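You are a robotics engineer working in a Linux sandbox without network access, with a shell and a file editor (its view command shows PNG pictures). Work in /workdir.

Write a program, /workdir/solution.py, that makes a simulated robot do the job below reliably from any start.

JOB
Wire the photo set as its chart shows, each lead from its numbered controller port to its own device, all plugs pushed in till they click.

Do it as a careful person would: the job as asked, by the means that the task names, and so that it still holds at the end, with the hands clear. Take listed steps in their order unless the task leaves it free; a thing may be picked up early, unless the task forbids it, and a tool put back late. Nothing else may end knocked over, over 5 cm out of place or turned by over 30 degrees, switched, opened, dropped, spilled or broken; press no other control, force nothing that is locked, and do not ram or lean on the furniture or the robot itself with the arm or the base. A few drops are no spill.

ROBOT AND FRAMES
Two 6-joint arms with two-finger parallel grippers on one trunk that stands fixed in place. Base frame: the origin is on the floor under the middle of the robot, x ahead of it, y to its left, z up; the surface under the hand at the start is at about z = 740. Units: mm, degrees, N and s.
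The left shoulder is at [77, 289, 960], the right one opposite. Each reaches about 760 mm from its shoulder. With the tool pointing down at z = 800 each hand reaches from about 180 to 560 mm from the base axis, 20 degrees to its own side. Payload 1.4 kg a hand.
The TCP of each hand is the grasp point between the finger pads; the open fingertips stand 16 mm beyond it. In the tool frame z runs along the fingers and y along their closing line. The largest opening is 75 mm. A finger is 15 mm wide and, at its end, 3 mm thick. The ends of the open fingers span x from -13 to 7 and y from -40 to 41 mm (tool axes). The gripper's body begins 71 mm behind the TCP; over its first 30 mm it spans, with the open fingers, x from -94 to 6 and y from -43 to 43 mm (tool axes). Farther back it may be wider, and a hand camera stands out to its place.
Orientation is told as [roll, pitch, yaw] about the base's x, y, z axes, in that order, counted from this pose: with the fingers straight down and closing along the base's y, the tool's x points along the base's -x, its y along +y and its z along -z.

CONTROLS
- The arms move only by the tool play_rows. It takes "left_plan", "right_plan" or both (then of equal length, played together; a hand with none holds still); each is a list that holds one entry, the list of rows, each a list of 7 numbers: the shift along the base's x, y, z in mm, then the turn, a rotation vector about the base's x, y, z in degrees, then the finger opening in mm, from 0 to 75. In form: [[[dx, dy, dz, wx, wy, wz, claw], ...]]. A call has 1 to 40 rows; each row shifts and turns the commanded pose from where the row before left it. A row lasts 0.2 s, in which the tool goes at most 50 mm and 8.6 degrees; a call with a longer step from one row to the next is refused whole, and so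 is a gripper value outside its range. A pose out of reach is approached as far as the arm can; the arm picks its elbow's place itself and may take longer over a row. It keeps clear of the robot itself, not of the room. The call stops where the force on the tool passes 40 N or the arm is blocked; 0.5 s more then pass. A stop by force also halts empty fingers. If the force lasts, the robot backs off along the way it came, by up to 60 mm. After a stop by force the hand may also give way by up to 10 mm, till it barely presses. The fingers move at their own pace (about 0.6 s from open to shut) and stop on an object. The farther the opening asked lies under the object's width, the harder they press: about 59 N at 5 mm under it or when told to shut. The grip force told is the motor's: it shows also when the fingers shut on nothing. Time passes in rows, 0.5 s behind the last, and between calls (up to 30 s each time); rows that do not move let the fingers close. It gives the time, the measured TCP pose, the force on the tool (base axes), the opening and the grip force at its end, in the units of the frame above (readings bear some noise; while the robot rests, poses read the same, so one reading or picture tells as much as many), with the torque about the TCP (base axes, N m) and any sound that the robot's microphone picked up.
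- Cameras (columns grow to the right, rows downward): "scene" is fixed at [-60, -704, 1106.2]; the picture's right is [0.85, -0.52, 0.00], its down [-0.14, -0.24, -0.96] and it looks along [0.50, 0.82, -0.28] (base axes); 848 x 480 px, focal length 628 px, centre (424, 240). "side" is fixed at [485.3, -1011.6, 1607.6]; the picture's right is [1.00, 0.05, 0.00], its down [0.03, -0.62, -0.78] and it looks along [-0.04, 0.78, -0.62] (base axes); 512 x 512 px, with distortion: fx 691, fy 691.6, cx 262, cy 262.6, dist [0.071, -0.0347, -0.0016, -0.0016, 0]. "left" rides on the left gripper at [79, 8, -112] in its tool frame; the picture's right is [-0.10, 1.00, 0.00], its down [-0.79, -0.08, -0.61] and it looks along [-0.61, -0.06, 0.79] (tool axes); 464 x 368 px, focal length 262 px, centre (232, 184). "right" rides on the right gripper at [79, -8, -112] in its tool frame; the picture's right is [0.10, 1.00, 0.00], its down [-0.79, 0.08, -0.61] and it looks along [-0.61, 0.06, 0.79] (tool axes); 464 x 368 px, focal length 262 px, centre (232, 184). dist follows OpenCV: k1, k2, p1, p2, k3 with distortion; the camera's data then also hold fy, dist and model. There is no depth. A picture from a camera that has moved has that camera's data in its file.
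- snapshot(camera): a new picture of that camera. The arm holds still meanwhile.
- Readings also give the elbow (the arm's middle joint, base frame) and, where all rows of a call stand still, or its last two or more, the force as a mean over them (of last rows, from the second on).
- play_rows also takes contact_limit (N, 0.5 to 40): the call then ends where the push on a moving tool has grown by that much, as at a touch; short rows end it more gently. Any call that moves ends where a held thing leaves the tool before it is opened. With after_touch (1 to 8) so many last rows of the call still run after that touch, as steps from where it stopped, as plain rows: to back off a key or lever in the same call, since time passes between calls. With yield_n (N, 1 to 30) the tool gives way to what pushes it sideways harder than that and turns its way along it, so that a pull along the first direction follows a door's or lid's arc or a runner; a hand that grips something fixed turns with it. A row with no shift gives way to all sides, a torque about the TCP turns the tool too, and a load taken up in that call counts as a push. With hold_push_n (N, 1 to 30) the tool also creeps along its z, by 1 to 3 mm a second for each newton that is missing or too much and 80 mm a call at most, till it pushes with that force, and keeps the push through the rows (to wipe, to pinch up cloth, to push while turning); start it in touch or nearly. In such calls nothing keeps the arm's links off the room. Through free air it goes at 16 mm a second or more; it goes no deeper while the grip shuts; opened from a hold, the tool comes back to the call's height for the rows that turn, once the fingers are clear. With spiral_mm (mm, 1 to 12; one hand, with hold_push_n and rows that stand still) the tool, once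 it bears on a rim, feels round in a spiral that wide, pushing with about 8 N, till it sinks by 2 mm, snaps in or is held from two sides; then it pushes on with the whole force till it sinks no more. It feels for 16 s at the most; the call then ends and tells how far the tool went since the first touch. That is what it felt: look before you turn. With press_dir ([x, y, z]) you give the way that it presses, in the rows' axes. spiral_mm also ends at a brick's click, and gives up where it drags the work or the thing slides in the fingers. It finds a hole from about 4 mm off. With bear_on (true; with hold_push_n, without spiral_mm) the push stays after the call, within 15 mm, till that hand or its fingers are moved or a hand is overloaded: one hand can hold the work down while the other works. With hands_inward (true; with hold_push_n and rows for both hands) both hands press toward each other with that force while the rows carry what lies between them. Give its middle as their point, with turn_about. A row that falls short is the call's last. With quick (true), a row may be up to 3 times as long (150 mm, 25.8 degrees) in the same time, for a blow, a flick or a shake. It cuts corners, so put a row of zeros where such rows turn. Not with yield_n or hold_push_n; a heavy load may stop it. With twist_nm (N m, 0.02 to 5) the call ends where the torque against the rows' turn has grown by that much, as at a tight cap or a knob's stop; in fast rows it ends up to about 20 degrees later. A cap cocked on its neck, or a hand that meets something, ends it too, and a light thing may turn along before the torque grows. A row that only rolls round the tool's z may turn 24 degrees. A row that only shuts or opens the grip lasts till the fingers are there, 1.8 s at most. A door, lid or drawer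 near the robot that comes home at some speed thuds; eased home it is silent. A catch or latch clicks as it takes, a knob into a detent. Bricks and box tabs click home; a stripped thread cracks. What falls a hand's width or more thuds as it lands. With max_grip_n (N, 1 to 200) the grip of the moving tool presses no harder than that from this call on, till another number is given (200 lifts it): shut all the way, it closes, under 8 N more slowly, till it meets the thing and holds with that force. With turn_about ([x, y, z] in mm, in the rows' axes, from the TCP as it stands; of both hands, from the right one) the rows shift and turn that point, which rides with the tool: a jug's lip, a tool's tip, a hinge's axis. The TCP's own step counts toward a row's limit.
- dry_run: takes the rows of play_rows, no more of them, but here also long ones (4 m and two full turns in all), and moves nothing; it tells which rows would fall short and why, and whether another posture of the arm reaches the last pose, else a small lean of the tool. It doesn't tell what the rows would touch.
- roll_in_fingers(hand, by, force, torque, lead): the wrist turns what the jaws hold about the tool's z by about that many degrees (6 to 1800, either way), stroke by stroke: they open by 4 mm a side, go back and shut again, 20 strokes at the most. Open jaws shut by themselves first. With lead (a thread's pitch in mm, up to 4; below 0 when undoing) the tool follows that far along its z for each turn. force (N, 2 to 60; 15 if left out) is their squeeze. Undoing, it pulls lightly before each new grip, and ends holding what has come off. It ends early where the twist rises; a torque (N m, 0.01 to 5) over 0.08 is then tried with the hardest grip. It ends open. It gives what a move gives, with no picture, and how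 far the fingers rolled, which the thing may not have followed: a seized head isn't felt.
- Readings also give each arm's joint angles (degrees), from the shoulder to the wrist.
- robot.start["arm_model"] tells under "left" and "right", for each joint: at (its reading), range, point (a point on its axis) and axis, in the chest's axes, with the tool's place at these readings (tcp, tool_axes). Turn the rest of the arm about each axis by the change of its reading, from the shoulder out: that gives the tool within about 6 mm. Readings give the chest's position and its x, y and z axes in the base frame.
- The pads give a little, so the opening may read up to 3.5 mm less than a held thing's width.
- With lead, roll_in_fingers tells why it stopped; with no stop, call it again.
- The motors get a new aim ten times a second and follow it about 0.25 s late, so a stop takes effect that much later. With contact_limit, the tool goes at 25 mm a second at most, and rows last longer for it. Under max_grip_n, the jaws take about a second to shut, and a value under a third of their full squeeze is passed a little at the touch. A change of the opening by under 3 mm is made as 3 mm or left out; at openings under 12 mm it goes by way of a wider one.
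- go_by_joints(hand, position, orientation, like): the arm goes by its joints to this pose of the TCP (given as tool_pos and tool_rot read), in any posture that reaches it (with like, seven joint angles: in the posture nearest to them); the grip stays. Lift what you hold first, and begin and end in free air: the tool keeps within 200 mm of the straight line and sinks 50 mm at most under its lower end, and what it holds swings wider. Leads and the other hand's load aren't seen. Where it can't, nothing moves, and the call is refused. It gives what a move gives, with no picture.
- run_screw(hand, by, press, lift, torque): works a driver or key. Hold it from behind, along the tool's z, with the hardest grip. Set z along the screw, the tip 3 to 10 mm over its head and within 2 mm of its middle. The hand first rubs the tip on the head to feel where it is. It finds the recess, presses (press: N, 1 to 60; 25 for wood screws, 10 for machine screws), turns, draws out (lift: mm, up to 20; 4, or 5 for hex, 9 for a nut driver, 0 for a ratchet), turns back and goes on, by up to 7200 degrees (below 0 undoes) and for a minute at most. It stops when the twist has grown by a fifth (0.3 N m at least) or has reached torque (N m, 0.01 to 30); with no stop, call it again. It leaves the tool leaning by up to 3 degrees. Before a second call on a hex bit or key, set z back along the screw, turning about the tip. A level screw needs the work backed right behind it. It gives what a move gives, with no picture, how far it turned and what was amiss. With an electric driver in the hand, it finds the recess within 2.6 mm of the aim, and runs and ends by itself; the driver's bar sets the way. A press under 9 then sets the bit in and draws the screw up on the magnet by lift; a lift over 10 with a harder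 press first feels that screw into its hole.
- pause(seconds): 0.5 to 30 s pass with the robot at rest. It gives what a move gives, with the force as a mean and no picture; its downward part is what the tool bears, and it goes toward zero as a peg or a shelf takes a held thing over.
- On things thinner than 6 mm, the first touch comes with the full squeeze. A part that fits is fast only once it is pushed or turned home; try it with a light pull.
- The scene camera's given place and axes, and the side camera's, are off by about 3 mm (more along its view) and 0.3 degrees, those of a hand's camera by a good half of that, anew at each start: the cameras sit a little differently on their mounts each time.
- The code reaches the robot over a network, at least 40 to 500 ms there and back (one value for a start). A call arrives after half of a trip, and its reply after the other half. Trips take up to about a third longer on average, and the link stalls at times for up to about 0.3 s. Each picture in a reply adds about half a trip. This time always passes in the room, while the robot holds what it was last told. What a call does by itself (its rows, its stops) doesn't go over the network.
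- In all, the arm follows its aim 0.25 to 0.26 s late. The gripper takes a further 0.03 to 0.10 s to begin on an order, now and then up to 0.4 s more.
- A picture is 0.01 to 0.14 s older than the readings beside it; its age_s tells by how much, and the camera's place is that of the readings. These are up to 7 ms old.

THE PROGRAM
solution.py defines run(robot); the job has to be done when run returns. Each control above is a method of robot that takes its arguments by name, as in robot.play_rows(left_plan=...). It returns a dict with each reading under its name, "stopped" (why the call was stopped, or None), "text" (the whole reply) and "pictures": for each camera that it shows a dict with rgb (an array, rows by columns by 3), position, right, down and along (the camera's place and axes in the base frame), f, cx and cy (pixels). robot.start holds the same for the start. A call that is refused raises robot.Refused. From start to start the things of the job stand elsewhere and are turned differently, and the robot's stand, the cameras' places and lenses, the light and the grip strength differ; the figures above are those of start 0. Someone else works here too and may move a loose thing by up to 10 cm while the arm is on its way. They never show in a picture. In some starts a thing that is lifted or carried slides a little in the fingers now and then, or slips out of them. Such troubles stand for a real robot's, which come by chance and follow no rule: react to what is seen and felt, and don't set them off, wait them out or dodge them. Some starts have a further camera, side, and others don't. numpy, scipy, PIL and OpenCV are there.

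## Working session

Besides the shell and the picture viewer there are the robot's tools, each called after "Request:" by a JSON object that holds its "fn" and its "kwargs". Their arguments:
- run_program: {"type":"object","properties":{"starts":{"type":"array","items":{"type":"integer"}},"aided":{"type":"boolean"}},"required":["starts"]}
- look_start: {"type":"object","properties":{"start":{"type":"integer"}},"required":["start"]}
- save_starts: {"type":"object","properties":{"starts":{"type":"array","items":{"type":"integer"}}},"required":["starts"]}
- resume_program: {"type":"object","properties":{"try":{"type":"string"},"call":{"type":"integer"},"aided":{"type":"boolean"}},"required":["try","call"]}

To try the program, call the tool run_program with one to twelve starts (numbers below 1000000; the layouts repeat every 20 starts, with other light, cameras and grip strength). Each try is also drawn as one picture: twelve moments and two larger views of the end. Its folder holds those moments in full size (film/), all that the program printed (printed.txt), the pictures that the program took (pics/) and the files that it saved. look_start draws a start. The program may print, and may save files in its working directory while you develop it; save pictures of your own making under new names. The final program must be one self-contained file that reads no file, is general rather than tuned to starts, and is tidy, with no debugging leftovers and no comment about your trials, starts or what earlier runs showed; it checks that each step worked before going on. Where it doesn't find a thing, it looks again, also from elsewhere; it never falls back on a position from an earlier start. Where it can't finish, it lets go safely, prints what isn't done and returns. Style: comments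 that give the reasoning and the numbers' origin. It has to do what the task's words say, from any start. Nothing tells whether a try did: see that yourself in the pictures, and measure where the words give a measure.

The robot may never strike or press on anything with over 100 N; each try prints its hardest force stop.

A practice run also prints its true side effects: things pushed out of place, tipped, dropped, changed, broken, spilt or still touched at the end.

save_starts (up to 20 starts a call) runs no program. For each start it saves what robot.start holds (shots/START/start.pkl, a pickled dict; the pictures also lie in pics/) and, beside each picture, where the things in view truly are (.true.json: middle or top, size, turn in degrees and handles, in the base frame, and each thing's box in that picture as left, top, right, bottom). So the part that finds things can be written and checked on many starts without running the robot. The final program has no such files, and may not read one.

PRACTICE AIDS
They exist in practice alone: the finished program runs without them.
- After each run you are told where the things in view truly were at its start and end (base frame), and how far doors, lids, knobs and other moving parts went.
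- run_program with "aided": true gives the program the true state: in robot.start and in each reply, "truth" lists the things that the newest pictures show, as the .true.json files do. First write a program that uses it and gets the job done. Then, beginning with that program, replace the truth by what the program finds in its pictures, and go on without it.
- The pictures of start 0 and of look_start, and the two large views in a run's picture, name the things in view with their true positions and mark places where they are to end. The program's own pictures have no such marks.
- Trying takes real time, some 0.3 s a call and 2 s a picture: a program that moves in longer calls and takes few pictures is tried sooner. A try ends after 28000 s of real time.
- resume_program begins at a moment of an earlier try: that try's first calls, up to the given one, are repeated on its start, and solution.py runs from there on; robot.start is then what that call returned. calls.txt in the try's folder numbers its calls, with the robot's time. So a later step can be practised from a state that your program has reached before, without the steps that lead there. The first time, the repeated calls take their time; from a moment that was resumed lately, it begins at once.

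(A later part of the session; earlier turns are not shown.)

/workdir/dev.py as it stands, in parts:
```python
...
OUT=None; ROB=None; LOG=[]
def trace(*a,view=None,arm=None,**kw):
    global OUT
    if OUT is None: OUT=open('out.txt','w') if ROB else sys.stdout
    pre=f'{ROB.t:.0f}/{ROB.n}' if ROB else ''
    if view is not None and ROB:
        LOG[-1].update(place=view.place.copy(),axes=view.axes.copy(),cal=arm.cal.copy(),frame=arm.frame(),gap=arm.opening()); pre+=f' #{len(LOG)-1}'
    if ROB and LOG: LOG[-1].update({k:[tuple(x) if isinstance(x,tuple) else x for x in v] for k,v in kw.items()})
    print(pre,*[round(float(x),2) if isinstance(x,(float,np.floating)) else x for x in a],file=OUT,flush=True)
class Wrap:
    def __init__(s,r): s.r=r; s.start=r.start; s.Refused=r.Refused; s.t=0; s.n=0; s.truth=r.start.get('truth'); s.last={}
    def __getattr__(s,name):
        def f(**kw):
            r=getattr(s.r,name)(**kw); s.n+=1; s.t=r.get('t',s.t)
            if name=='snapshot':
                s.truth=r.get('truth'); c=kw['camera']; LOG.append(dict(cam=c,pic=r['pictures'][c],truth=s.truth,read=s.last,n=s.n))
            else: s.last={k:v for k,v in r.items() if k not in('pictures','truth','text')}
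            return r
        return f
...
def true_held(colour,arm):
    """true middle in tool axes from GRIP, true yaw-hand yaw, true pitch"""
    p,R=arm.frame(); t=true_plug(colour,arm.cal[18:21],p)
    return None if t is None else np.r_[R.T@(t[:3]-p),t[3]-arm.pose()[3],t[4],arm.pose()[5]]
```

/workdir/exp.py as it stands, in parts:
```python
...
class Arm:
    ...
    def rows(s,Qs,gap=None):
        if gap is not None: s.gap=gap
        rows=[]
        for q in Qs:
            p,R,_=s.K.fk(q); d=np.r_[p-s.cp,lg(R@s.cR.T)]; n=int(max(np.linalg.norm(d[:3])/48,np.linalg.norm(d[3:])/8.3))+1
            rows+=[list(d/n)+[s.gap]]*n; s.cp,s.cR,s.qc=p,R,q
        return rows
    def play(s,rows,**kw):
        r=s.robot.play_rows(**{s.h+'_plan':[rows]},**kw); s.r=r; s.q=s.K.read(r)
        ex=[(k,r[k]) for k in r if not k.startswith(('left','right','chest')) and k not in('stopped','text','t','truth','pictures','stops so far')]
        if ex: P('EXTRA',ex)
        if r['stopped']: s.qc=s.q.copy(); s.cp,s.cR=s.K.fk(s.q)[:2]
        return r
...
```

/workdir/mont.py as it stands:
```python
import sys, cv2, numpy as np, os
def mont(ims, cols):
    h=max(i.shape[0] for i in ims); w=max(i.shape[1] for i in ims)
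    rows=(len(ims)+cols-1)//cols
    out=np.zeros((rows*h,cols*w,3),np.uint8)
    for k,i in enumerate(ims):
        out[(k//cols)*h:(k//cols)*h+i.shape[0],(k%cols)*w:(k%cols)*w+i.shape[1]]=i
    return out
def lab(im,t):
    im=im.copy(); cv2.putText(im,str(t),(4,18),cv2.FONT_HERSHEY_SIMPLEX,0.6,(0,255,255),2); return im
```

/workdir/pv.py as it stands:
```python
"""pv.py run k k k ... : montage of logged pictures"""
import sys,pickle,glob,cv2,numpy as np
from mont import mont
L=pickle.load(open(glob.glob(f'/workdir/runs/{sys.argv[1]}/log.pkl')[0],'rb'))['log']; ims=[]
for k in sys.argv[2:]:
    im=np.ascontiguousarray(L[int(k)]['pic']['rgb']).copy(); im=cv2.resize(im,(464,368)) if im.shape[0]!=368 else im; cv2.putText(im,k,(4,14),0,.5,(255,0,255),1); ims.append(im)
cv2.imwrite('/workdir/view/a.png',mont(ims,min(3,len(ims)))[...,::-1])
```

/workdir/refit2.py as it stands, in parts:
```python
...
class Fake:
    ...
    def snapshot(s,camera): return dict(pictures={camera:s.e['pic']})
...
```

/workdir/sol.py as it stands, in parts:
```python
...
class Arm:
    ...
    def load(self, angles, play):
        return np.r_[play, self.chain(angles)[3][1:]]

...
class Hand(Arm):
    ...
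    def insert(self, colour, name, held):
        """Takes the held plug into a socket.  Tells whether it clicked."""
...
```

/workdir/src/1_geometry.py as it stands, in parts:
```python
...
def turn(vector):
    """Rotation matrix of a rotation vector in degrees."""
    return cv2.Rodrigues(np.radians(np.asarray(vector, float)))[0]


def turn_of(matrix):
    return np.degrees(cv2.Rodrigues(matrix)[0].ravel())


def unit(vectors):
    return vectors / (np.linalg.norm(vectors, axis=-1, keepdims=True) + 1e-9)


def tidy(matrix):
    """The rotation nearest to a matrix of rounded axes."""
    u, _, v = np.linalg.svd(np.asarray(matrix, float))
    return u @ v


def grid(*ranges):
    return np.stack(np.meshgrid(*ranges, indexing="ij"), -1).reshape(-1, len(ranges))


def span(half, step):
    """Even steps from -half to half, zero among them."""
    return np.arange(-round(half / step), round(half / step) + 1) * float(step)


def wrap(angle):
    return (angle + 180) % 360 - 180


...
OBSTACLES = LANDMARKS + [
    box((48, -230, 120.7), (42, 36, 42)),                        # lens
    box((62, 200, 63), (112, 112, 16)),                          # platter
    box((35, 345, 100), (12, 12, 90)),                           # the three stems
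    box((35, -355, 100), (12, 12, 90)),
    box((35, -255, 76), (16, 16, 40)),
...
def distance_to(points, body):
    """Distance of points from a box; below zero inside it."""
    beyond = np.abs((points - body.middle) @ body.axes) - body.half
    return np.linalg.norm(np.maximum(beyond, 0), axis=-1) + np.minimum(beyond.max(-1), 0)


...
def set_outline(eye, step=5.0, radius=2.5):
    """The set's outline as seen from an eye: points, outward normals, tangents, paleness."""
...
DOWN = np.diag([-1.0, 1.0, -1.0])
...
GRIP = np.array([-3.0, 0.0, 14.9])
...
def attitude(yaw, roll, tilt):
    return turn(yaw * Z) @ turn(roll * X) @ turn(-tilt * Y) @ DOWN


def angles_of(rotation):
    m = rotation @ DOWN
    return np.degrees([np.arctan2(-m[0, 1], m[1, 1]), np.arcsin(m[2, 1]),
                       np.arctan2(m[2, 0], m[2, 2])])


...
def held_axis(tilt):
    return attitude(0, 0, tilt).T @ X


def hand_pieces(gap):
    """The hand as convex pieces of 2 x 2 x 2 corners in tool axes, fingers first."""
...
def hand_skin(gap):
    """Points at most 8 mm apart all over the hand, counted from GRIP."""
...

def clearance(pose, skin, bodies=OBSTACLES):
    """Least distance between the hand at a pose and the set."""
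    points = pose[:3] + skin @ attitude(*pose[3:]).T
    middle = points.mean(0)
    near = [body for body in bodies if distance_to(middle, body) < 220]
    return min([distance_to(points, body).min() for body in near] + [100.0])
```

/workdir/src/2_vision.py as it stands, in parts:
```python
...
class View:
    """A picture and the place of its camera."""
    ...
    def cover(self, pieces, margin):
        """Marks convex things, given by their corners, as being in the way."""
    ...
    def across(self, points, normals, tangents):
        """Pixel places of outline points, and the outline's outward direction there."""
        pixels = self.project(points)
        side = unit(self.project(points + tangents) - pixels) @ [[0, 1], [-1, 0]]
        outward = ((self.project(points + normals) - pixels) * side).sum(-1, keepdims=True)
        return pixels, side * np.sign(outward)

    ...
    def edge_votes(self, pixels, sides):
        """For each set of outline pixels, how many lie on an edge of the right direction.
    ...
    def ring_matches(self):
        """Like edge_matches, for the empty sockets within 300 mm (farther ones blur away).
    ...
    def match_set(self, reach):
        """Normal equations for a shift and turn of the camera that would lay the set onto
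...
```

View /workdir/view/a.png

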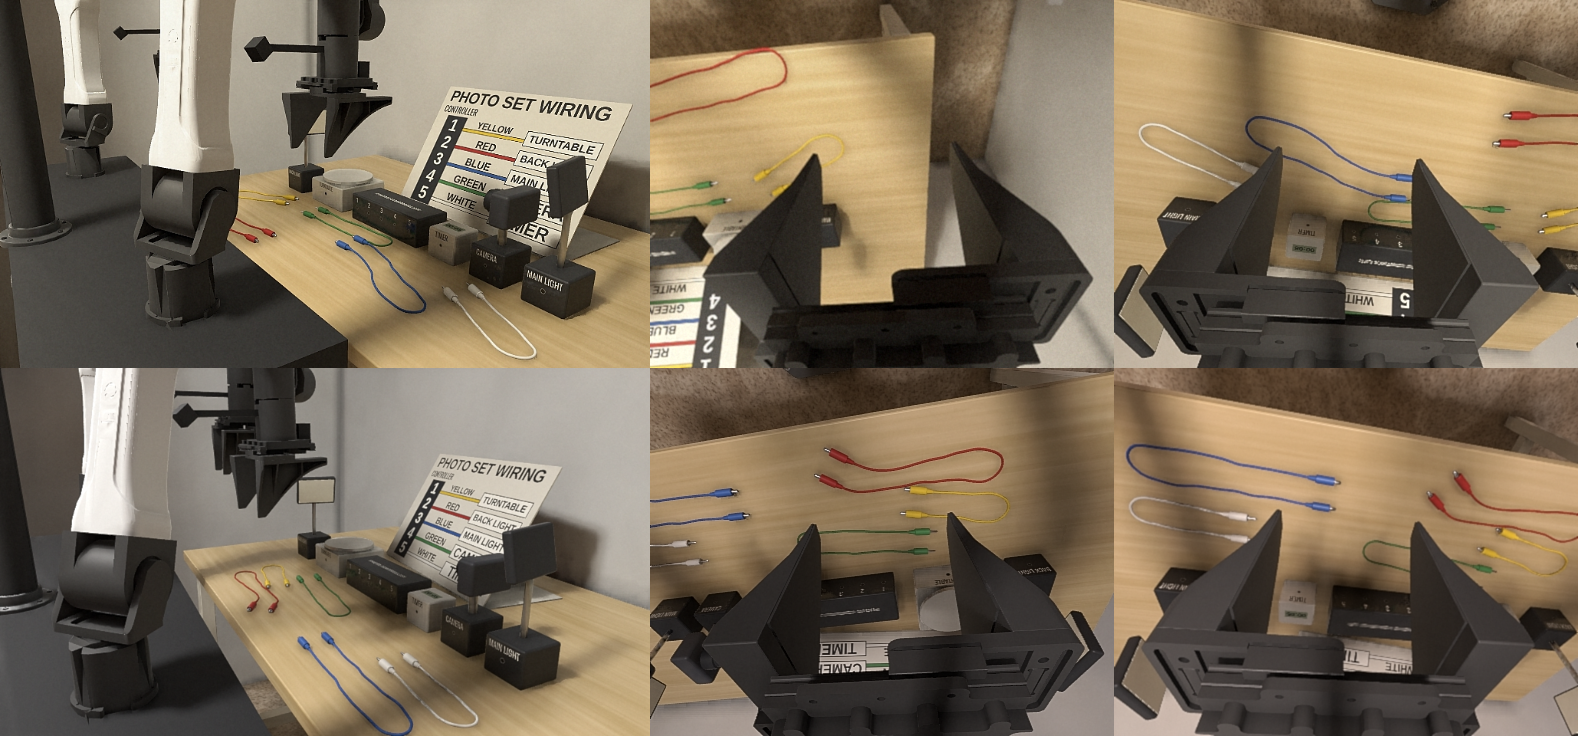

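```bash
cd /workdir; sed -n '/321\/195/,/347\/212/p' runs/013_start6/out.txt | cut -c1-150; python pv.py 013_start6 36 37 38; python - <<'EOF'
import pickle
L=pickle.load(open('/workdir/runs/013_start6/log.pkl','rb'))['log']
for k in (37,38): r=L[k]['read']; print(r['right_joint angles'],r['right_tool_pos'],r['stops so far'],r['right_grip_force'])
EOF
```

```text
321/195 #36   look [100.1 117. ] rings 0 shift [ 0.6 -0.   0.2 -0.1 -0.1  0.1]
321/195   close blue [-172.1 -177.2    5.8] 113.33 0.71 [-171.5 -177.     6.   111.     0. ]
323/196   move right [-172.1 -177.2   10.8  113.3    0.    35. ] miss [-0.3 -0.8 -2.4  0.4 -0.7 -0.3] 
324/197   move right [-172.1 -177.2    4.8  113.3    0.    35. ] miss [-0.4 -1.   1.2 -0.3  0.6  0.1] 
326/198 STOPPED stopped in row 1 (right hand): the force on the tool passed its limit at 40 N (the readings are from after the stop); the commanded po
326/198 GRIP blue 11.2 [-171.4 -177.7    6.8  112.9    0.5   35.3]
327/199   move right [-171.4 -177.7   51.8  112.9    0.5   35.3] miss [ 0.9  0.   1.2  0.1 -0.3 -0.2] 
327/200 #37   look [ 93.2 100. ] rings 0 shift [-0.5  0.4 -0.   0.2 -0.   0.1]
327/200   held blue [ 0.9 -0.6 -0.1] 32.79 0.82 [ 0.2  0.7  1.3  0.9  0.  35.3]
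331/201 STOPPED stopped in row 13 (right hand): the arm was blocked; the commanded pose is now the measured one
331/201   travel right [ -56.2 -361.3   50.     0.    40.    32.8] 1 miss [-57.1 130.3  16.   59.6 -16.6  10.2]
334/204   move right [-117.1 -259.4   87.5   60.1   22.4   42.1] miss [-1.3 -7.2 -6.2  0.  -1.6 -2.1] 
334/204 RESULT blue main light False
338/206   travel right [-240.  -193.5  150.     0.     0.     0. ] 0 miss [ 0.9 -1.9 -1.3  0.9 -0.2 -0.1]
338/207 #38   look [115.4 117. ] rings 0 shift [-0.1  0.9  0.5  0.1  0.2  0. ]
338/207   found blue [-210.  -195.2    5.8] 109.33 0.9 [-209.5 -195.     6.   110.     0. ]
338/207   found blue [-123.  -188.5    5.8] 88.67 0.77 [-123.5 -188.     6.    88.    -1. ]
343/208   travel right [-123.  -188.5   40.8   88.7    0.    35. ] 0 miss [ 1.3  0.5  0.3 -0.9  0.5 -0.5]
343/209 #39   look [ 96.9 133. ] rings 0 shift [-0.2  0.  -0.1 -0.   0.  -0. ]
343/209   close blue [-122.8 -189.     5.8] 88.67 0.86 [-123.5 -188.     6.    88.    -1. ]
344/210   move right [-122.8 -189.    10.8   88.7    0.    35. ] miss [-1.2 -0.  -0.4  0.2 -0.1  0.3] 
346/211   move right [-122.8 -189.     4.8   88.7    0.    35. ] miss [-0.3 -0.1  0.4 -0.4  0.5 -0.1] 
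347/212 GRIP blue 10.9 [-120.8 -189.6    5.3   88.1    0.3   34.7]
[4.9, 30.2, 0.0, 110.7, 51.7, 56.5, -112.9] [373.1, -214.9, 802.6] 1, the hardest at 40 N 55.3
[15.4, 7.1, 0.0, 115.1, 57.9, 89.9, 13.4] [296.7, -223.7, 901.8] 2, the hardest at 40 N 0.1
```

View /workdir/view/a.png

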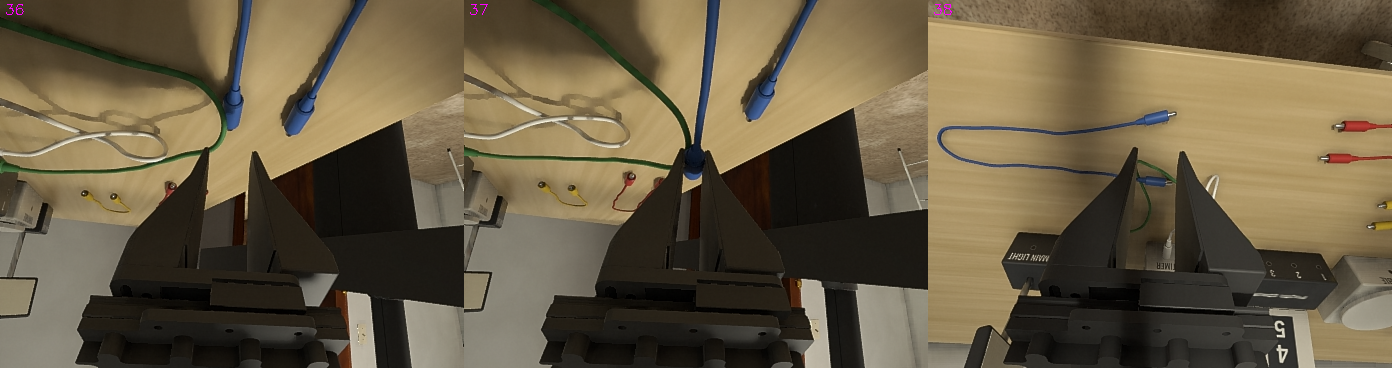

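```bash
cd /workdir; for s in 0 6; do echo S$s; grep -E "TOUCH|SWEEP|CAUGHT|  held" runs/013_start$s/out.txt | cut -d' ' -f2- | sed 's/  */ /g; s/SWEEP //; s/\[ /[/g' | awk '/^TOUCH/{printf "\n%s :: ", last} /^ held/{last=$0; next} {printf "%s | ", $0}' | awk 'length>330' ; done | cut -c1-520
```

```text
S0
S6
```

```bash
cd /workdir; cat > sw.py <<'EOF'
import sys,re
for f in sys.argv[1:]:
    blocks=[];held=''
    for l in open(f):
        l=re.sub(r' +',' ',l.split(' ',1)[1].strip()).replace('[ ','[').replace(' ]',']')
        if l.startswith('held'): held=l
        if l.startswith('TOUCH'): blocks.append([held,l])
        if l.startswith('SWEEP'): blocks[-1].append(l[l.index('['):])
        if l.startswith('CAUGHT'): blocks[-1].append('C')
    for b in blocks:
        if b[-1]!='C': print(' '.join(b))
EOF
python sw.py runs/013_start[06]/out.txt
```

```text
held white [-5.7 1.2 4.4] 28.0 0.7 [-0.7 -2.7 -0.5 -0.4 -3. 32.7] TOUCH timer -5.0 [5.2 -1.6 13.] [5.5 -3.3 -9.7] [5.7 -3.8 6.1] [4.7 -2.1 -10.1] [5.4 -2.1 6.3] [4.8 -0.9 -9.5] [5.6 -0.3 4.9] [5. 1.7 -10.6] [5.1 3.5 6.4]
held green [5.2 1.8 -5.3] 29.51 0.79 [0.3 -0.9 -1.6 -175.2 -6. 28.5] TOUCH port 4 0.0 [-3.6 -2.5 7.8] [-4. -3.6 -9.] [-3.5 -4.2 3.] [-4.2 -1.6 -10.9] [-3.8 -5. 1.9] [-4.3 -1.5 -11.4] [-3.5 -2.9 2.7] [-4.1 0.9 -12.] [-3.6 0.5 1.5]
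held blue [4.6 2.4 -6.5] 29.23 0.77 [2.9 0.8 -2.2 -1.3 -3. 32.4] TOUCH port 3 0.0 [-3.9 -5.1 8.5] [-4.5 -2.5 -9.8] [-3.9 -6.9 2.] [-4.7 -2.5 -11.] [-3.8 -5. 1.7] [-4.5 -0.6 -10.5] [-3.9 -3.5 0.7] [-4.7 1.4 -12.6] [-3. -0.2 3.8]
held white [-1.4 -1.8 3.2] 26.28 0.8 [0.5 -1.7 0.4 -0.3 -5. 29.5] TOUCH timer -5.0 [1.5 -2.5 11.2] [1.4 -4.1 -9.2] [1.8 -3.8 7.2] [1.1 -3.1 -9.8] [1.9 -3.2 8.] [1.1 -2.2 -10.] [1.7 -2.4 6.6] [1.1 -1.2 -8.8] [2.2 -0. 5.3]
held green [4.5 -1.2 0.5] 55.62 0.67 [0. -0.1 0.7 0.1 12. 55.2] TOUCH camera -25.0 [-3.9 -3.7 4.2] [-3.9 -4.9 -9.9] [-4.1 -3.6 10.5] [-4.4 -5.8 -12.4] [-3.9 -1.2 10.7] [-2. -2.5 -9.2] [-4. 1.3 10.9] [-2.1 -1.9 -9.2] [-3.9 2.5 10.3]
held green [4.9 -1.2 0.3] 56.62 0.66 [-0.3 -0.2 1.4 -0.1 13. 55.6] TOUCH camera -25.0 [-4.8 -4.7 4.3] [-3.2 -3.2 -10.9] [-4.9 -3.1 10.] [-2.9 -4.4 -10.3] [-4.7 0.2 8.9] [-2.9 -4.1 -10.5] [-4.4 2.5 10.1] [-4.9 -0.2 -11.] [-4.5 5.8 10.4]
held green [6.2 -0.6 -1.6] 54.62 0.71 [0.4 1.3 0.7 -0. 15. 56.1] TOUCH camera 0.0 [-6.6 -0.7 0.8] [-4.9 -1.3 -10.5] [-6.6 -2.1 12.9] [-4.7 -0.4 -10.2] [-6.5 -0.8 12.3] [-5.6 -0.3 -9.2] [-6.2 1. 12.6] [-6.4 3.2 -9.6] [-6.4 4. 13.2]
```

```bash
cd /workdir; mkdir -p old; cp -r src old/src_013
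python - <<'EOF'
s=open('/workdir/src/1_geometry.py').read()
a=s.index('def clearance(')
s=s[:a]+'''def clearance(points):
    """Least distance between some points and the set; 100 stands for far."""
    middle = points.mean(0)
    near = [body for body in OBSTACLES if distance_to(middle, body) < 250]
    return min([distance_to(points, body).min() for body in near] + [100.0])


'''
open('/workdir/src/1_geometry.py','w').write(s)
EOF
cat > src/3_arm.py <<'EOF'
# ---------------------------------------------------------------------------- the arms

JOINTS = [0, 1, 3, 4, 5, 6]          # the readings list seven; the third does not move
# Joint stiffness in N m / rad, measured by pushing on the table.  At the fingertips that is
# only about 0.2 N / mm, so pushes have to be commanded as joint offsets.
STIFFNESS = np.array([80.0, 80, 80, 15, 10, 10])
# Friction stops a joint this many degrees short of its command, going up and going down.
LAG = np.array([[0.4, 1.25, 0.7, 1.1, 1.15, 0.95], [-0.4, -1.25, -1.3, -1.2, -0.8, -0.95]])

# The calibration.  Per joint, in degrees: its zero, its sag per N m and half its gear's play.
# Then the camera's seat (shift, turn), the set's origin, and the lean of the whole arm.
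ZERO, SAG, PLAY, SEAT = (slice(k, k + 6) for k in (0, 6, 12, 18))
ORIGIN, LEAN = slice(24, 27), slice(27, 30)
# What to expect of these and how much they vary, from fits of hand pictures to the set.
USUAL = np.r_[[0.0] * 6, 0.04, 0.04, 0.04, 0.5, 0.35, 0.35, 0.18, 0, 0, 0.2, 0.22, 0.22,
              [0] * 9, 0.1, -0.8, 0]
SPREAD = np.r_[1, 1, 1, 3, 2.5, 2.5, 0.01, 0.03, 0.04, 0.15, 0.15, 0.01,
               0.07, 0.01, 0.01, 0.25, 0.2, 0.25, [1.5] * 3, [0.2] * 3, 10, 6, 3, [0.25] * 3]
# What the calibration leaves unexplained in any one posture, per joint.
LOCAL_SPREAD = np.array([0.13, 0.08, 0.1, 0.27, 0.23, 0.28])

NO_FORCE = np.zeros(3)
Chain = namedtuple("Chain", "place tool jacobian gravity pivots axes")


class Arm:
    """One arm, steered by the true angles of its links ("links") rather than by its
    motors' readings ("motors"), which are off by several degrees."""

    def __init__(self, robot, side, origin):
        self.robot, self.side, self.reply = robot, side, robot.start
        model, chest = robot.start["arm_model"][side], np.array(robot.start["chest position"])
        self.at = np.array(model["at"])[JOINTS]
        self.limits = np.array(model["range"])[JOINTS].T
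        self.points = np.array(model["point"])[JOINTS] + chest
        self.axes = unit(np.array(model["axis"])[JOINTS])
        self.tcp, self.tool = model["tcp"] + chest, tidy(model["tool_axes"]).T
        self.cal, self.cov, self.local = USUAL.copy(), np.diag(SPREAD ** 2), np.zeros(6)
        self.cal[ORIGIN] = origin
        self.motors, self.lag = self.at, LAG.copy()
        self.drift = np.zeros(6)         # from -1 to 1: the way that each motor last went
        self.strain = np.zeros(6)        # the joints' torques for the push that is commanded
        self.tug = np.zeros(6)           # joint offsets that make up for a held lead's pull
        self.gap, self.heard, self.in_doubt = self.opening(), "", True
        self.read(self.reply)
        self.command = self.motors
        place, rotation = self.chain(self.motors)[:2]
        view = View(robot.start["pictures"][side])
        self.seat = rotation.T @ (view.place - place), rotation.T @ view.axes.T

    # ---- kinematics

    def chain(self, angles, point=np.zeros(3)):
        """The arm's model at some joint angles, in the base frame: a tool point's place, the
        tool's axes, the point's Jacobian (mm and degrees per degree), gravity's torques."""
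        rotation, shift, pivots, axes = np.eye(3), np.zeros(3), np.zeros((6, 3)), np.zeros((6, 3))
        for j in range(6):
            pivots[j], axes[j] = rotation @ self.points[j] + shift, rotation @ self.axes[j]
            step = turn(axes[j] * (angles[j] - self.at[j]))
            rotation, shift = step @ rotation, step @ (shift - pivots[j]) + pivots[j]
        tcp, tool = rotation @ self.tcp + shift, rotation @ self.tool
        place = tcp + tool @ point
        # Rough weights (N) of the links will do, since the sag per N m is calibrated.
        middles = np.array([(pivots[1] + pivots[2]) / 2, (pivots[2] + pivots[3]) / 2,
                            pivots[4], pivots[5], tcp + tool @ [-35, 0, -95]])
        carried = np.triu(np.tile([12.0, 9, 4, 4, 7], (6, 1)), -1)
        levers = carried @ middles - carried.sum(1)[:, None] * pivots
        gravity = (levers[:, 0] * axes[:, 1] - levers[:, 1] * axes[:, 0]) / 1000
        jacobian = np.c_[np.radians(np.cross(axes, place - pivots)), axes].T
        return Chain(place, tool, jacobian, gravity, pivots, axes)

    def solve(self, place, rotation, angles, point=np.zeros(3)):
        """Joint angles near the given ones for a pose of the model, or None."""
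        for _ in range(30):
            at, tool, jacobian = self.chain(angles, point)[:3]
            miss = np.r_[place - at, turn_of(rotation @ tool.T)]
            if np.abs(miss).max() < 0.005:
                return angles
            step = np.linalg.solve(jacobian.T @ jacobian + 1e-4 * np.eye(6), jacobian.T @ miss)
            angles = angles + step * min(1, 15 / np.abs(step).max())
        return None

    def in_set(self, places, cal):
        """Places of the model, taken into the set's frame."""
        return (places - self.points[1]) @ turn(cal[LEAN]).T + self.points[1] - cal[ORIGIN]

    def bearings(self, motors, drift):
        """What ZERO, SAG and PLAY are multiplied by.  A link trails its motor across the
        gear's play, unless a load of over about 0.15 N m holds it to one side."""
        load = self.chain(motors).gravity - self.strain
        return np.array([np.ones(6), load, np.tanh(load / 0.12 - 1.2 * drift)])

    def offsets(self, motors, drift):
        return (self.cal[:SEAT.start].reshape(3, 6) * self.bearings(motors, drift)).sum(0) + self.local

    def links(self):
        return self.motors + self.offsets(self.motors, self.drift)

    def frame(self):
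        """The true place of GRIP and the tool's true axes."""
        place, rotation = self.chain(self.links(), GRIP)[:2]
        return self.in_set(place, self.cal), turn(self.cal[LEAN]) @ rotation

    def pose(self):
        place, rotation = self.frame()
        return np.r_[place, angles_of(rotation)]

    def links_for(self, pose, near=None):
        """Link angles for a pose, or None if it is too far.  Without near, the search starts
        from a plain posture that faces the place."""
        back, away = turn(-self.cal[LEAN]), pose[:3] + self.cal[ORIGIN] - self.points[1]
        if near is None:
            bearing = np.degrees(np.arctan2(away[1], away[0]))
            near = np.array([bearing, 40, 95, 30, 90, wrap(bearing - pose[3])])
        return self.solve(self.points[1] + back @ away, back @ attitude(*pose[3:]), near, GRIP)

    def within(self, links, margin):
        return np.clip(links, *(self.limits + self.cal[ZERO] + [[margin], [-margin]]))

    def room(self, links, skin):
        """Least distance from the set of the hand's skin, and of the wrist's motors and the
        forearm's end, which are taken as balls of 46 mm radius."""
        place, tool, _, _, pivots, axes = self.chain(links, GRIP)
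        motor = pivots[4] + 22 * axes[4] * np.sign(axes[4] @ (pivots[4] - pivots[5]))
        balls = np.array([motor, pivots[3], 0.75 * pivots[3] + 0.25 * pivots[2]])
        return min(clearance(self.in_set(place + skin @ tool.T, self.cal)),
                   clearance(self.in_set(balls, self.cal)) - 46)

    def fits(self, pose, skin, room):
        """Whether the arm can take a pose, 4 degrees inside its limits and clear of the set."""
        links = self.links_for(pose)
        return (links is not None and (self.within(links, 4) == links).all()
                and self.room(links, skin) > room)

    # ---- moving

    def track(self, motors):
        self.drift = np.clip(self.drift + (motors - self.motors) / 0.25, -1, 1)
        self.motors = motors

    def read(self, reply):
        """Takes the motors' angles from the tool's pose, which is told more finely."""
        roll, pitch, yaw = reply[self.side + "_tool_rot"]
        rotation = turn(yaw * Z) @ turn(pitch * Y) @ turn(roll * X) @ DOWN
        rough = np.array(reply[self.side + "_joint angles"])[JOINTS]
        fine = self.solve(np.array(reply[self.side + "_tool_pos"]), rotation, rough)
        self.reply = reply
        self.track(rough if fine is None else fine)

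    def send(self, commands, **options):
        """Plays joint commands, one to a row, and notes what was heard.  A stop ends it."""
        rows, (place, rotation) = [], self.chain(self.command)[:2]
        for command in commands:
            new_place, new_rotation = self.chain(command)[:2]
            step = np.r_[new_place - place, turn_of(new_rotation @ rotation.T)]
            parts = int(max(np.linalg.norm(step[:3]) / 48, np.linalg.norm(step[3:]) / 8.3)) + 1
            rows += [(step / parts).tolist() + [float(self.gap)]] * parts
            place, rotation = new_place, new_rotation
        self.command = commands[-1]
        for first in range(0, len(rows), 40):
            plan = {self.side + "_plan": [rows[first:first + 40]]}
            self.read(self.robot.play_rows(**plan, **options))
            self.heard += str(self.reply.get("heard") or "")
            if self.reply["stopped"]:            # the robot then drops its command
                trace("STOPPED", self.reply["stopped"][:90], self.reply[self.side + "_contact_force"])
                self.command, self.strain = self.motors, np.zeros(6)
                return False
        return True

    def resync(self):
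        """Rows add to a command that the robot may have cut short without a word (near its
        limits or its other arm).  This states the command anew; it needs free air."""
        place, rotation = self.chain(self.command)[:2]
        m = rotation @ DOWN
        angles = np.arctan2(m[2, 1], m[2, 2]), -np.arcsin(m[2, 0]), np.arctan2(m[1, 0], m[0, 0])
        try:
            self.read(self.robot.go_by_joints(
                hand=self.side, position=place.tolist(), orientation=np.degrees(angles).tolist(),
                like=np.insert(self.command, 2, 0).tolist()))
            self.in_doubt = False
        except self.robot.Refused:
            trace("REFUSED resync")
            self.in_doubt = True

    def path(self, poses, step):
        """Link angles along straight lines through poses, as far as the joints' limits let
        the arm follow them, or None if they lead out of its reach."""
        start, links, path = self.pose(), self.links(), []
        for pose in poses:
            change = pose - start
            count = int(max(np.linalg.norm(change[:3]) / step, np.linalg.norm(change[3:]) / 6)) + 1
            for k in range(1, count + 1):
                links = self.links_for(start + change * k / count, links)
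                if links is None:
                    return None
                path.append(self.within(links, 2.5))
            start = pose
        return path

    def follow(self, path, force=NO_FORCE, point=GRIP):
        """Moves through link angles and tells whether it could.  Each joint is commanded ahead
        by its lag in the way that it goes, and by as much as makes a tool point, if that is
        held back, push with a force.  The force changes over in the first three rows."""
        held, lag, drift = self.links(), self.lag.mean(0), self.drift
        commands, run, before = [], np.zeros(6), self.strain
        for k, links in enumerate(path):
            change = np.where(np.abs(links - held) > 0.12, links - held, 0)
            run = np.where(change * run < 0, 0, run) + change
            lag = np.where(change > 0, self.lag[0], np.where(change < 0, self.lag[1], lag))
            held, drift = held + change, np.where(change != 0, np.sign(change), drift)
            strain = np.degrees(self.chain(links, point).jacobian[:3]).T @ force / 1000
            self.strain = before + (strain - before) * min(1, (k + 1) / min(3, len(path)))
            motors = held - self.offsets(held - self.cal[ZERO], drift)
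            commands.append(motors + lag + self.tug + np.degrees(self.strain / STIFFNESS))
        self.in_doubt |= np.linalg.norm(force) > 10
        if not self.send(commands):
            return False
        self.drift = np.where(np.abs(run) > 1.5, drift, self.drift)
        # In free air, what a joint falls short by is its own friction, or a held lead's tug.
        short = (motors - self.motors) * (not force.any())
        if self.gap == 0:
            self.tug = np.clip(self.tug + 0.6 * short * (np.abs(run) > 0.3), -2.5, 2.5)
        else:
            self.lag += 0.3 * np.array([run > 1, run < -1]) * np.clip(short, -0.5, 0.5)
            self.lag = np.clip(self.lag, LAG - 0.7, LAG + 0.7)
        return True

    def move(self, pose, step, force=NO_FORCE, point=GRIP):
        """Moves in a straight line, step mm to a row.  Tells whether it could."""
        path = self.path([pose], step)
        done = path is not None and self.follow(path, force, point)
        trace("  move", pose, "miss", self.pose() - pose, "" if done else "FAILED")
        return done

    def travel(self, goal, step=30.0):
        """Goes to a pose: straight, or drawn back from the row, or also raised and upright.
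        It takes the first way that keeps 15 mm off the set (or what its ends allow), or else
        the roomiest that does not touch.  Tells whether it got there."""
        if self.in_doubt:
            self.resync()
        self.local = np.zeros(6)
        start, skin = self.pose(), hand_skin(max(self.gap, 12))
        if self.gap == 0:                        # a held plug sticks out by 27 mm
            skin = np.r_[skin, [27 * held_axis(start[5])]]
        goal, routes = np.r_[goal[:3], wrap(goal[3]), goal[4:]], [[]]
        for back, height, lean in ((-80, 0, 1), (-140, 0, 1), (-170, 130, 0.3)):
            one, two = (np.r_[min(p[0], back), p[1], max(p[2], height), p[3], p[4:] * lean]
                        for p in (start, goal))
            routes += [[one], [two], [one, two]]
        best, most, first = None, -np.inf, self.room(self.links(), skin)
        for route in routes:
            path = self.path(route + [goal], step)
            rooms = [self.room(links, skin) for links in path or []]
            if rooms and min(rooms) > most:
                best, most = path, min(rooms)
                if most > min(15, first - 1, rooms[-1] - 1):
                    break
        done = most > min(0, first - 2) and self.follow(best)
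        miss = np.linalg.norm(self.pose()[:3] - goal[:3])
        trace("  travel", self.side, goal, len(route), most, "miss", self.pose() - goal, "" if done else "FAILED")
        self.in_doubt = miss > 8
        return done and miss < 25

    def grip(self, gap, **options):
        """Sets the opening and waits for the fingers."""
        self.gap, self.tug = gap, np.zeros(6)
        self.send([self.command], **options)

    def opening(self):
        return self.reply[self.side + "_finger_gap"]

    # ---- looking

    def snap(self):
        """A picture by the hand camera, its own hand marked, placed by the calibration."""
        view = View(self.robot.snapshot(camera=self.side)["pictures"][self.side])
        rotation = view.axes.T @ self.seat[1].T
        place = view.place - rotation @ self.seat[0]
        motors = self.solve(place, rotation, self.motors)      # it may have crept since
        self.track(self.motors if motors is None else motors)
        view.motors, view.bearings = self.motors, self.bearings(self.motors, self.drift)
        view.cover([place + piece @ rotation.T for piece in hand_pieces(self.opening())[:-3]], 4)
        self.aim(view, self.cal, self.local)
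        trace("  snap", view=view, arm=self, quiet=True)
        return view

    def aim(self, view, cal, local):
        """Places a view's camera by a calibration.  Gives the change of its place and axes
        with each number of cal and local."""
        links = view.motors + (cal[:SEAT.start].reshape(3, 6) * view.bearings).sum(0) + local
        place, rotation, jacobian = self.chain(links, self.seat[0] + cal[SEAT][:3])[:3]
        view.place = self.in_set(place, cal)
        view.axes = (turn(cal[LEAN]) @ rotation @ turn(cal[SEAT][3:]) @ self.seat[1]).T
        leaning = np.r_[np.radians(np.cross(np.eye(3), place - self.points[1])).T, np.eye(3)]
        return np.hstack([jacobian * row for row in view.bearings]
                         + [block_diag(rotation, rotation), -np.eye(6, 3), leaning, jacobian])

    def fit(self, views, reaches, cal):
        """Refines a calibration till the set lies on the views, searching ever more narrowly.
        Gives it, its covariance, the views' own joint offsets, and their counts of fit."""
        size = len(cal)
        prior = block_diag(np.linalg.inv(self.cov), *[np.diag(LOCAL_SPREAD ** -2)] * len(views))
        mean, state = (np.r_[start, np.zeros(6 * len(views))] for start in (self.cal, cal))
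        for reach in reaches:
            matrix, pull, counts = prior.copy(), prior @ (mean - state), []
            for k, view in enumerate(views):
                part = np.r_[:size, size + 6 * k:size + 6 * k + 6]
                slopes = self.aim(view, state[:size], state[part[size:]])
                own_matrix, own_pull, *count = view.match_set(reach)
                matrix[np.ix_(part, part)] += slopes.T @ own_matrix @ slopes
                pull[part] += slopes.T @ own_pull
                counts.append(count)
            state = state + np.linalg.solve(matrix, pull)
        return (state[:size], np.linalg.inv(matrix)[:size, :size], state[size:].reshape(-1, 6),
                np.array(counts))

    def first_guess(self, view):
        """A rough calibration from one view: the best turn of the hand, up to 8 degrees."""
        slopes = self.aim(view, self.cal, np.zeros(6))[:, :len(self.cal)]
        points, normals, tangents, _ = set_outline(view.place, step=8)
        pixels, sides = view.across(points, normals, tangents)
        keep = (np.abs(pixels - view.centre) < view.centre + 40).all(1)
        turns = grid(span(8, 0.7), span(8, 0.7), span(7, 1.4)) @ view.axes
        rotations = np.array([turn(vector) for vector in turns])
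        pivot = view.place + 137 * view.axes[2]               # about the fingertips
        places = pivot + rotations @ (view.place - pivot)
        local = (points[keep] - places[:, None]) @ rotations @ view.axes.T
        best = view.edge_votes([view.pixels(local)], sides[keep]).argmax()
        doubt = slopes @ self.cov @ slopes.T + np.diag([10.0, 10, 10, 1, 1, 1]) ** 2
        change = np.r_[places[best] - view.place, turns[best]]
        return self.cal + self.cov @ slopes.T @ np.linalg.solve(doubt, change)

    def calibrate(self, views):
        """The first calibration.  Each view gives a guess; the one that leads to the best fit
        of all views wins.  Tells whether the set was really seen."""
        results = []
        for view in views:
            guess = self.fit([view], (14, 10, 8, 6, 4), self.first_guess(view))[0]
            results.append(self.fit(views, (14, 12, 10, 8, 6, 4, 3, 2), guess))
        cal, cov, locals_, counts = max(results, key=lambda result: result[3][:, 0].sum())
        trace("  cal", (counts[:, 0] / np.maximum(counts[:, 1], 1)).round(2).tolist(), [int(r[3][:, 0].sum()) for r in results])
        if counts[:, 0].sum() < 0.5 * counts[:, 1].sum() + 50:
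            return False
        self.cal, self.cov = cal, cov
        for view, local in zip(views, locals_):
            self.aim(view, cal, local)
        return True

    def look(self):
        """A picture that also corrects the calibration, if enough of the set fits in it.
        A good fit takes in three quarters of the outline; below that it searches more widely."""
        view = self.snap()
        best = self.fit([view], (9, 7, 5, 4, 3, 2), self.cal)
        if best[3][0, 0] < 0.75 * best[3][0, 1]:
            wider = self.fit([view], (22, 18, 14, 11, 9, 7, 5, 4, 3, 2), self.cal)
            best = wider if wider[3][0, 0] > 1.1 * best[3][0, 0] else best
        cal, cov, (local,), ((fitting, seen),) = best
        trace("", before=self.pose(), quiet=True)
        if fitting > 0.5 * seen + 8:
            self.cal, self.cov, self.local = cal, cov, local
        self.aim(view, self.cal, self.local)
        trace("  look", int(fitting), int(seen), "rings", len(view.ring_matches()[0]) // 2, view=view, arm=self)
        return view


EOF
python - <<'EOF'
s=open('/workdir/dev.py').read()
a=s.index('def trace'); b=s.index('class Wrap')
s=s[:a]+'''BEFORE=None
def trace(*a,view=None,arm=None,quiet=False,before=None,**kw):
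    global OUT,BEFORE
    if OUT is None: OUT=open('out.txt','w') if ROB else sys.stdout
    pre=f'{ROB.t:.0f}/{ROB.n}' if ROB else ''
    if before is not None: BEFORE=before
    if view is not None and ROB:
        LOG[-1].update(place=view.place.copy(),axes=view.axes.copy(),cal=arm.cal.copy(),frame=arm.frame(),gap=arm.opening(),bearings=view.bearings,local=arm.local); pre+=f' #{len(LOG)-1}'
    if view is not None and not quiet: a+=('shift',arm.pose()-BEFORE)
    if ROB and LOG: LOG[-1].update({k:[tuple(x) if isinstance(x,tuple) else x for x in v] for k,v in kw.items()})
    if not quiet: print(pre,*[round(float(x),2) if isinstance(x,(float,np.floating)) else x for x in a],file=OUT,flush=True)
'''+s[b:]
s=s.replace("arm.cal[18:21]","arm.cal[24:27]")
open('/workdir/dev.py','w').write(s)
EOF
```

```text
(no output)
```

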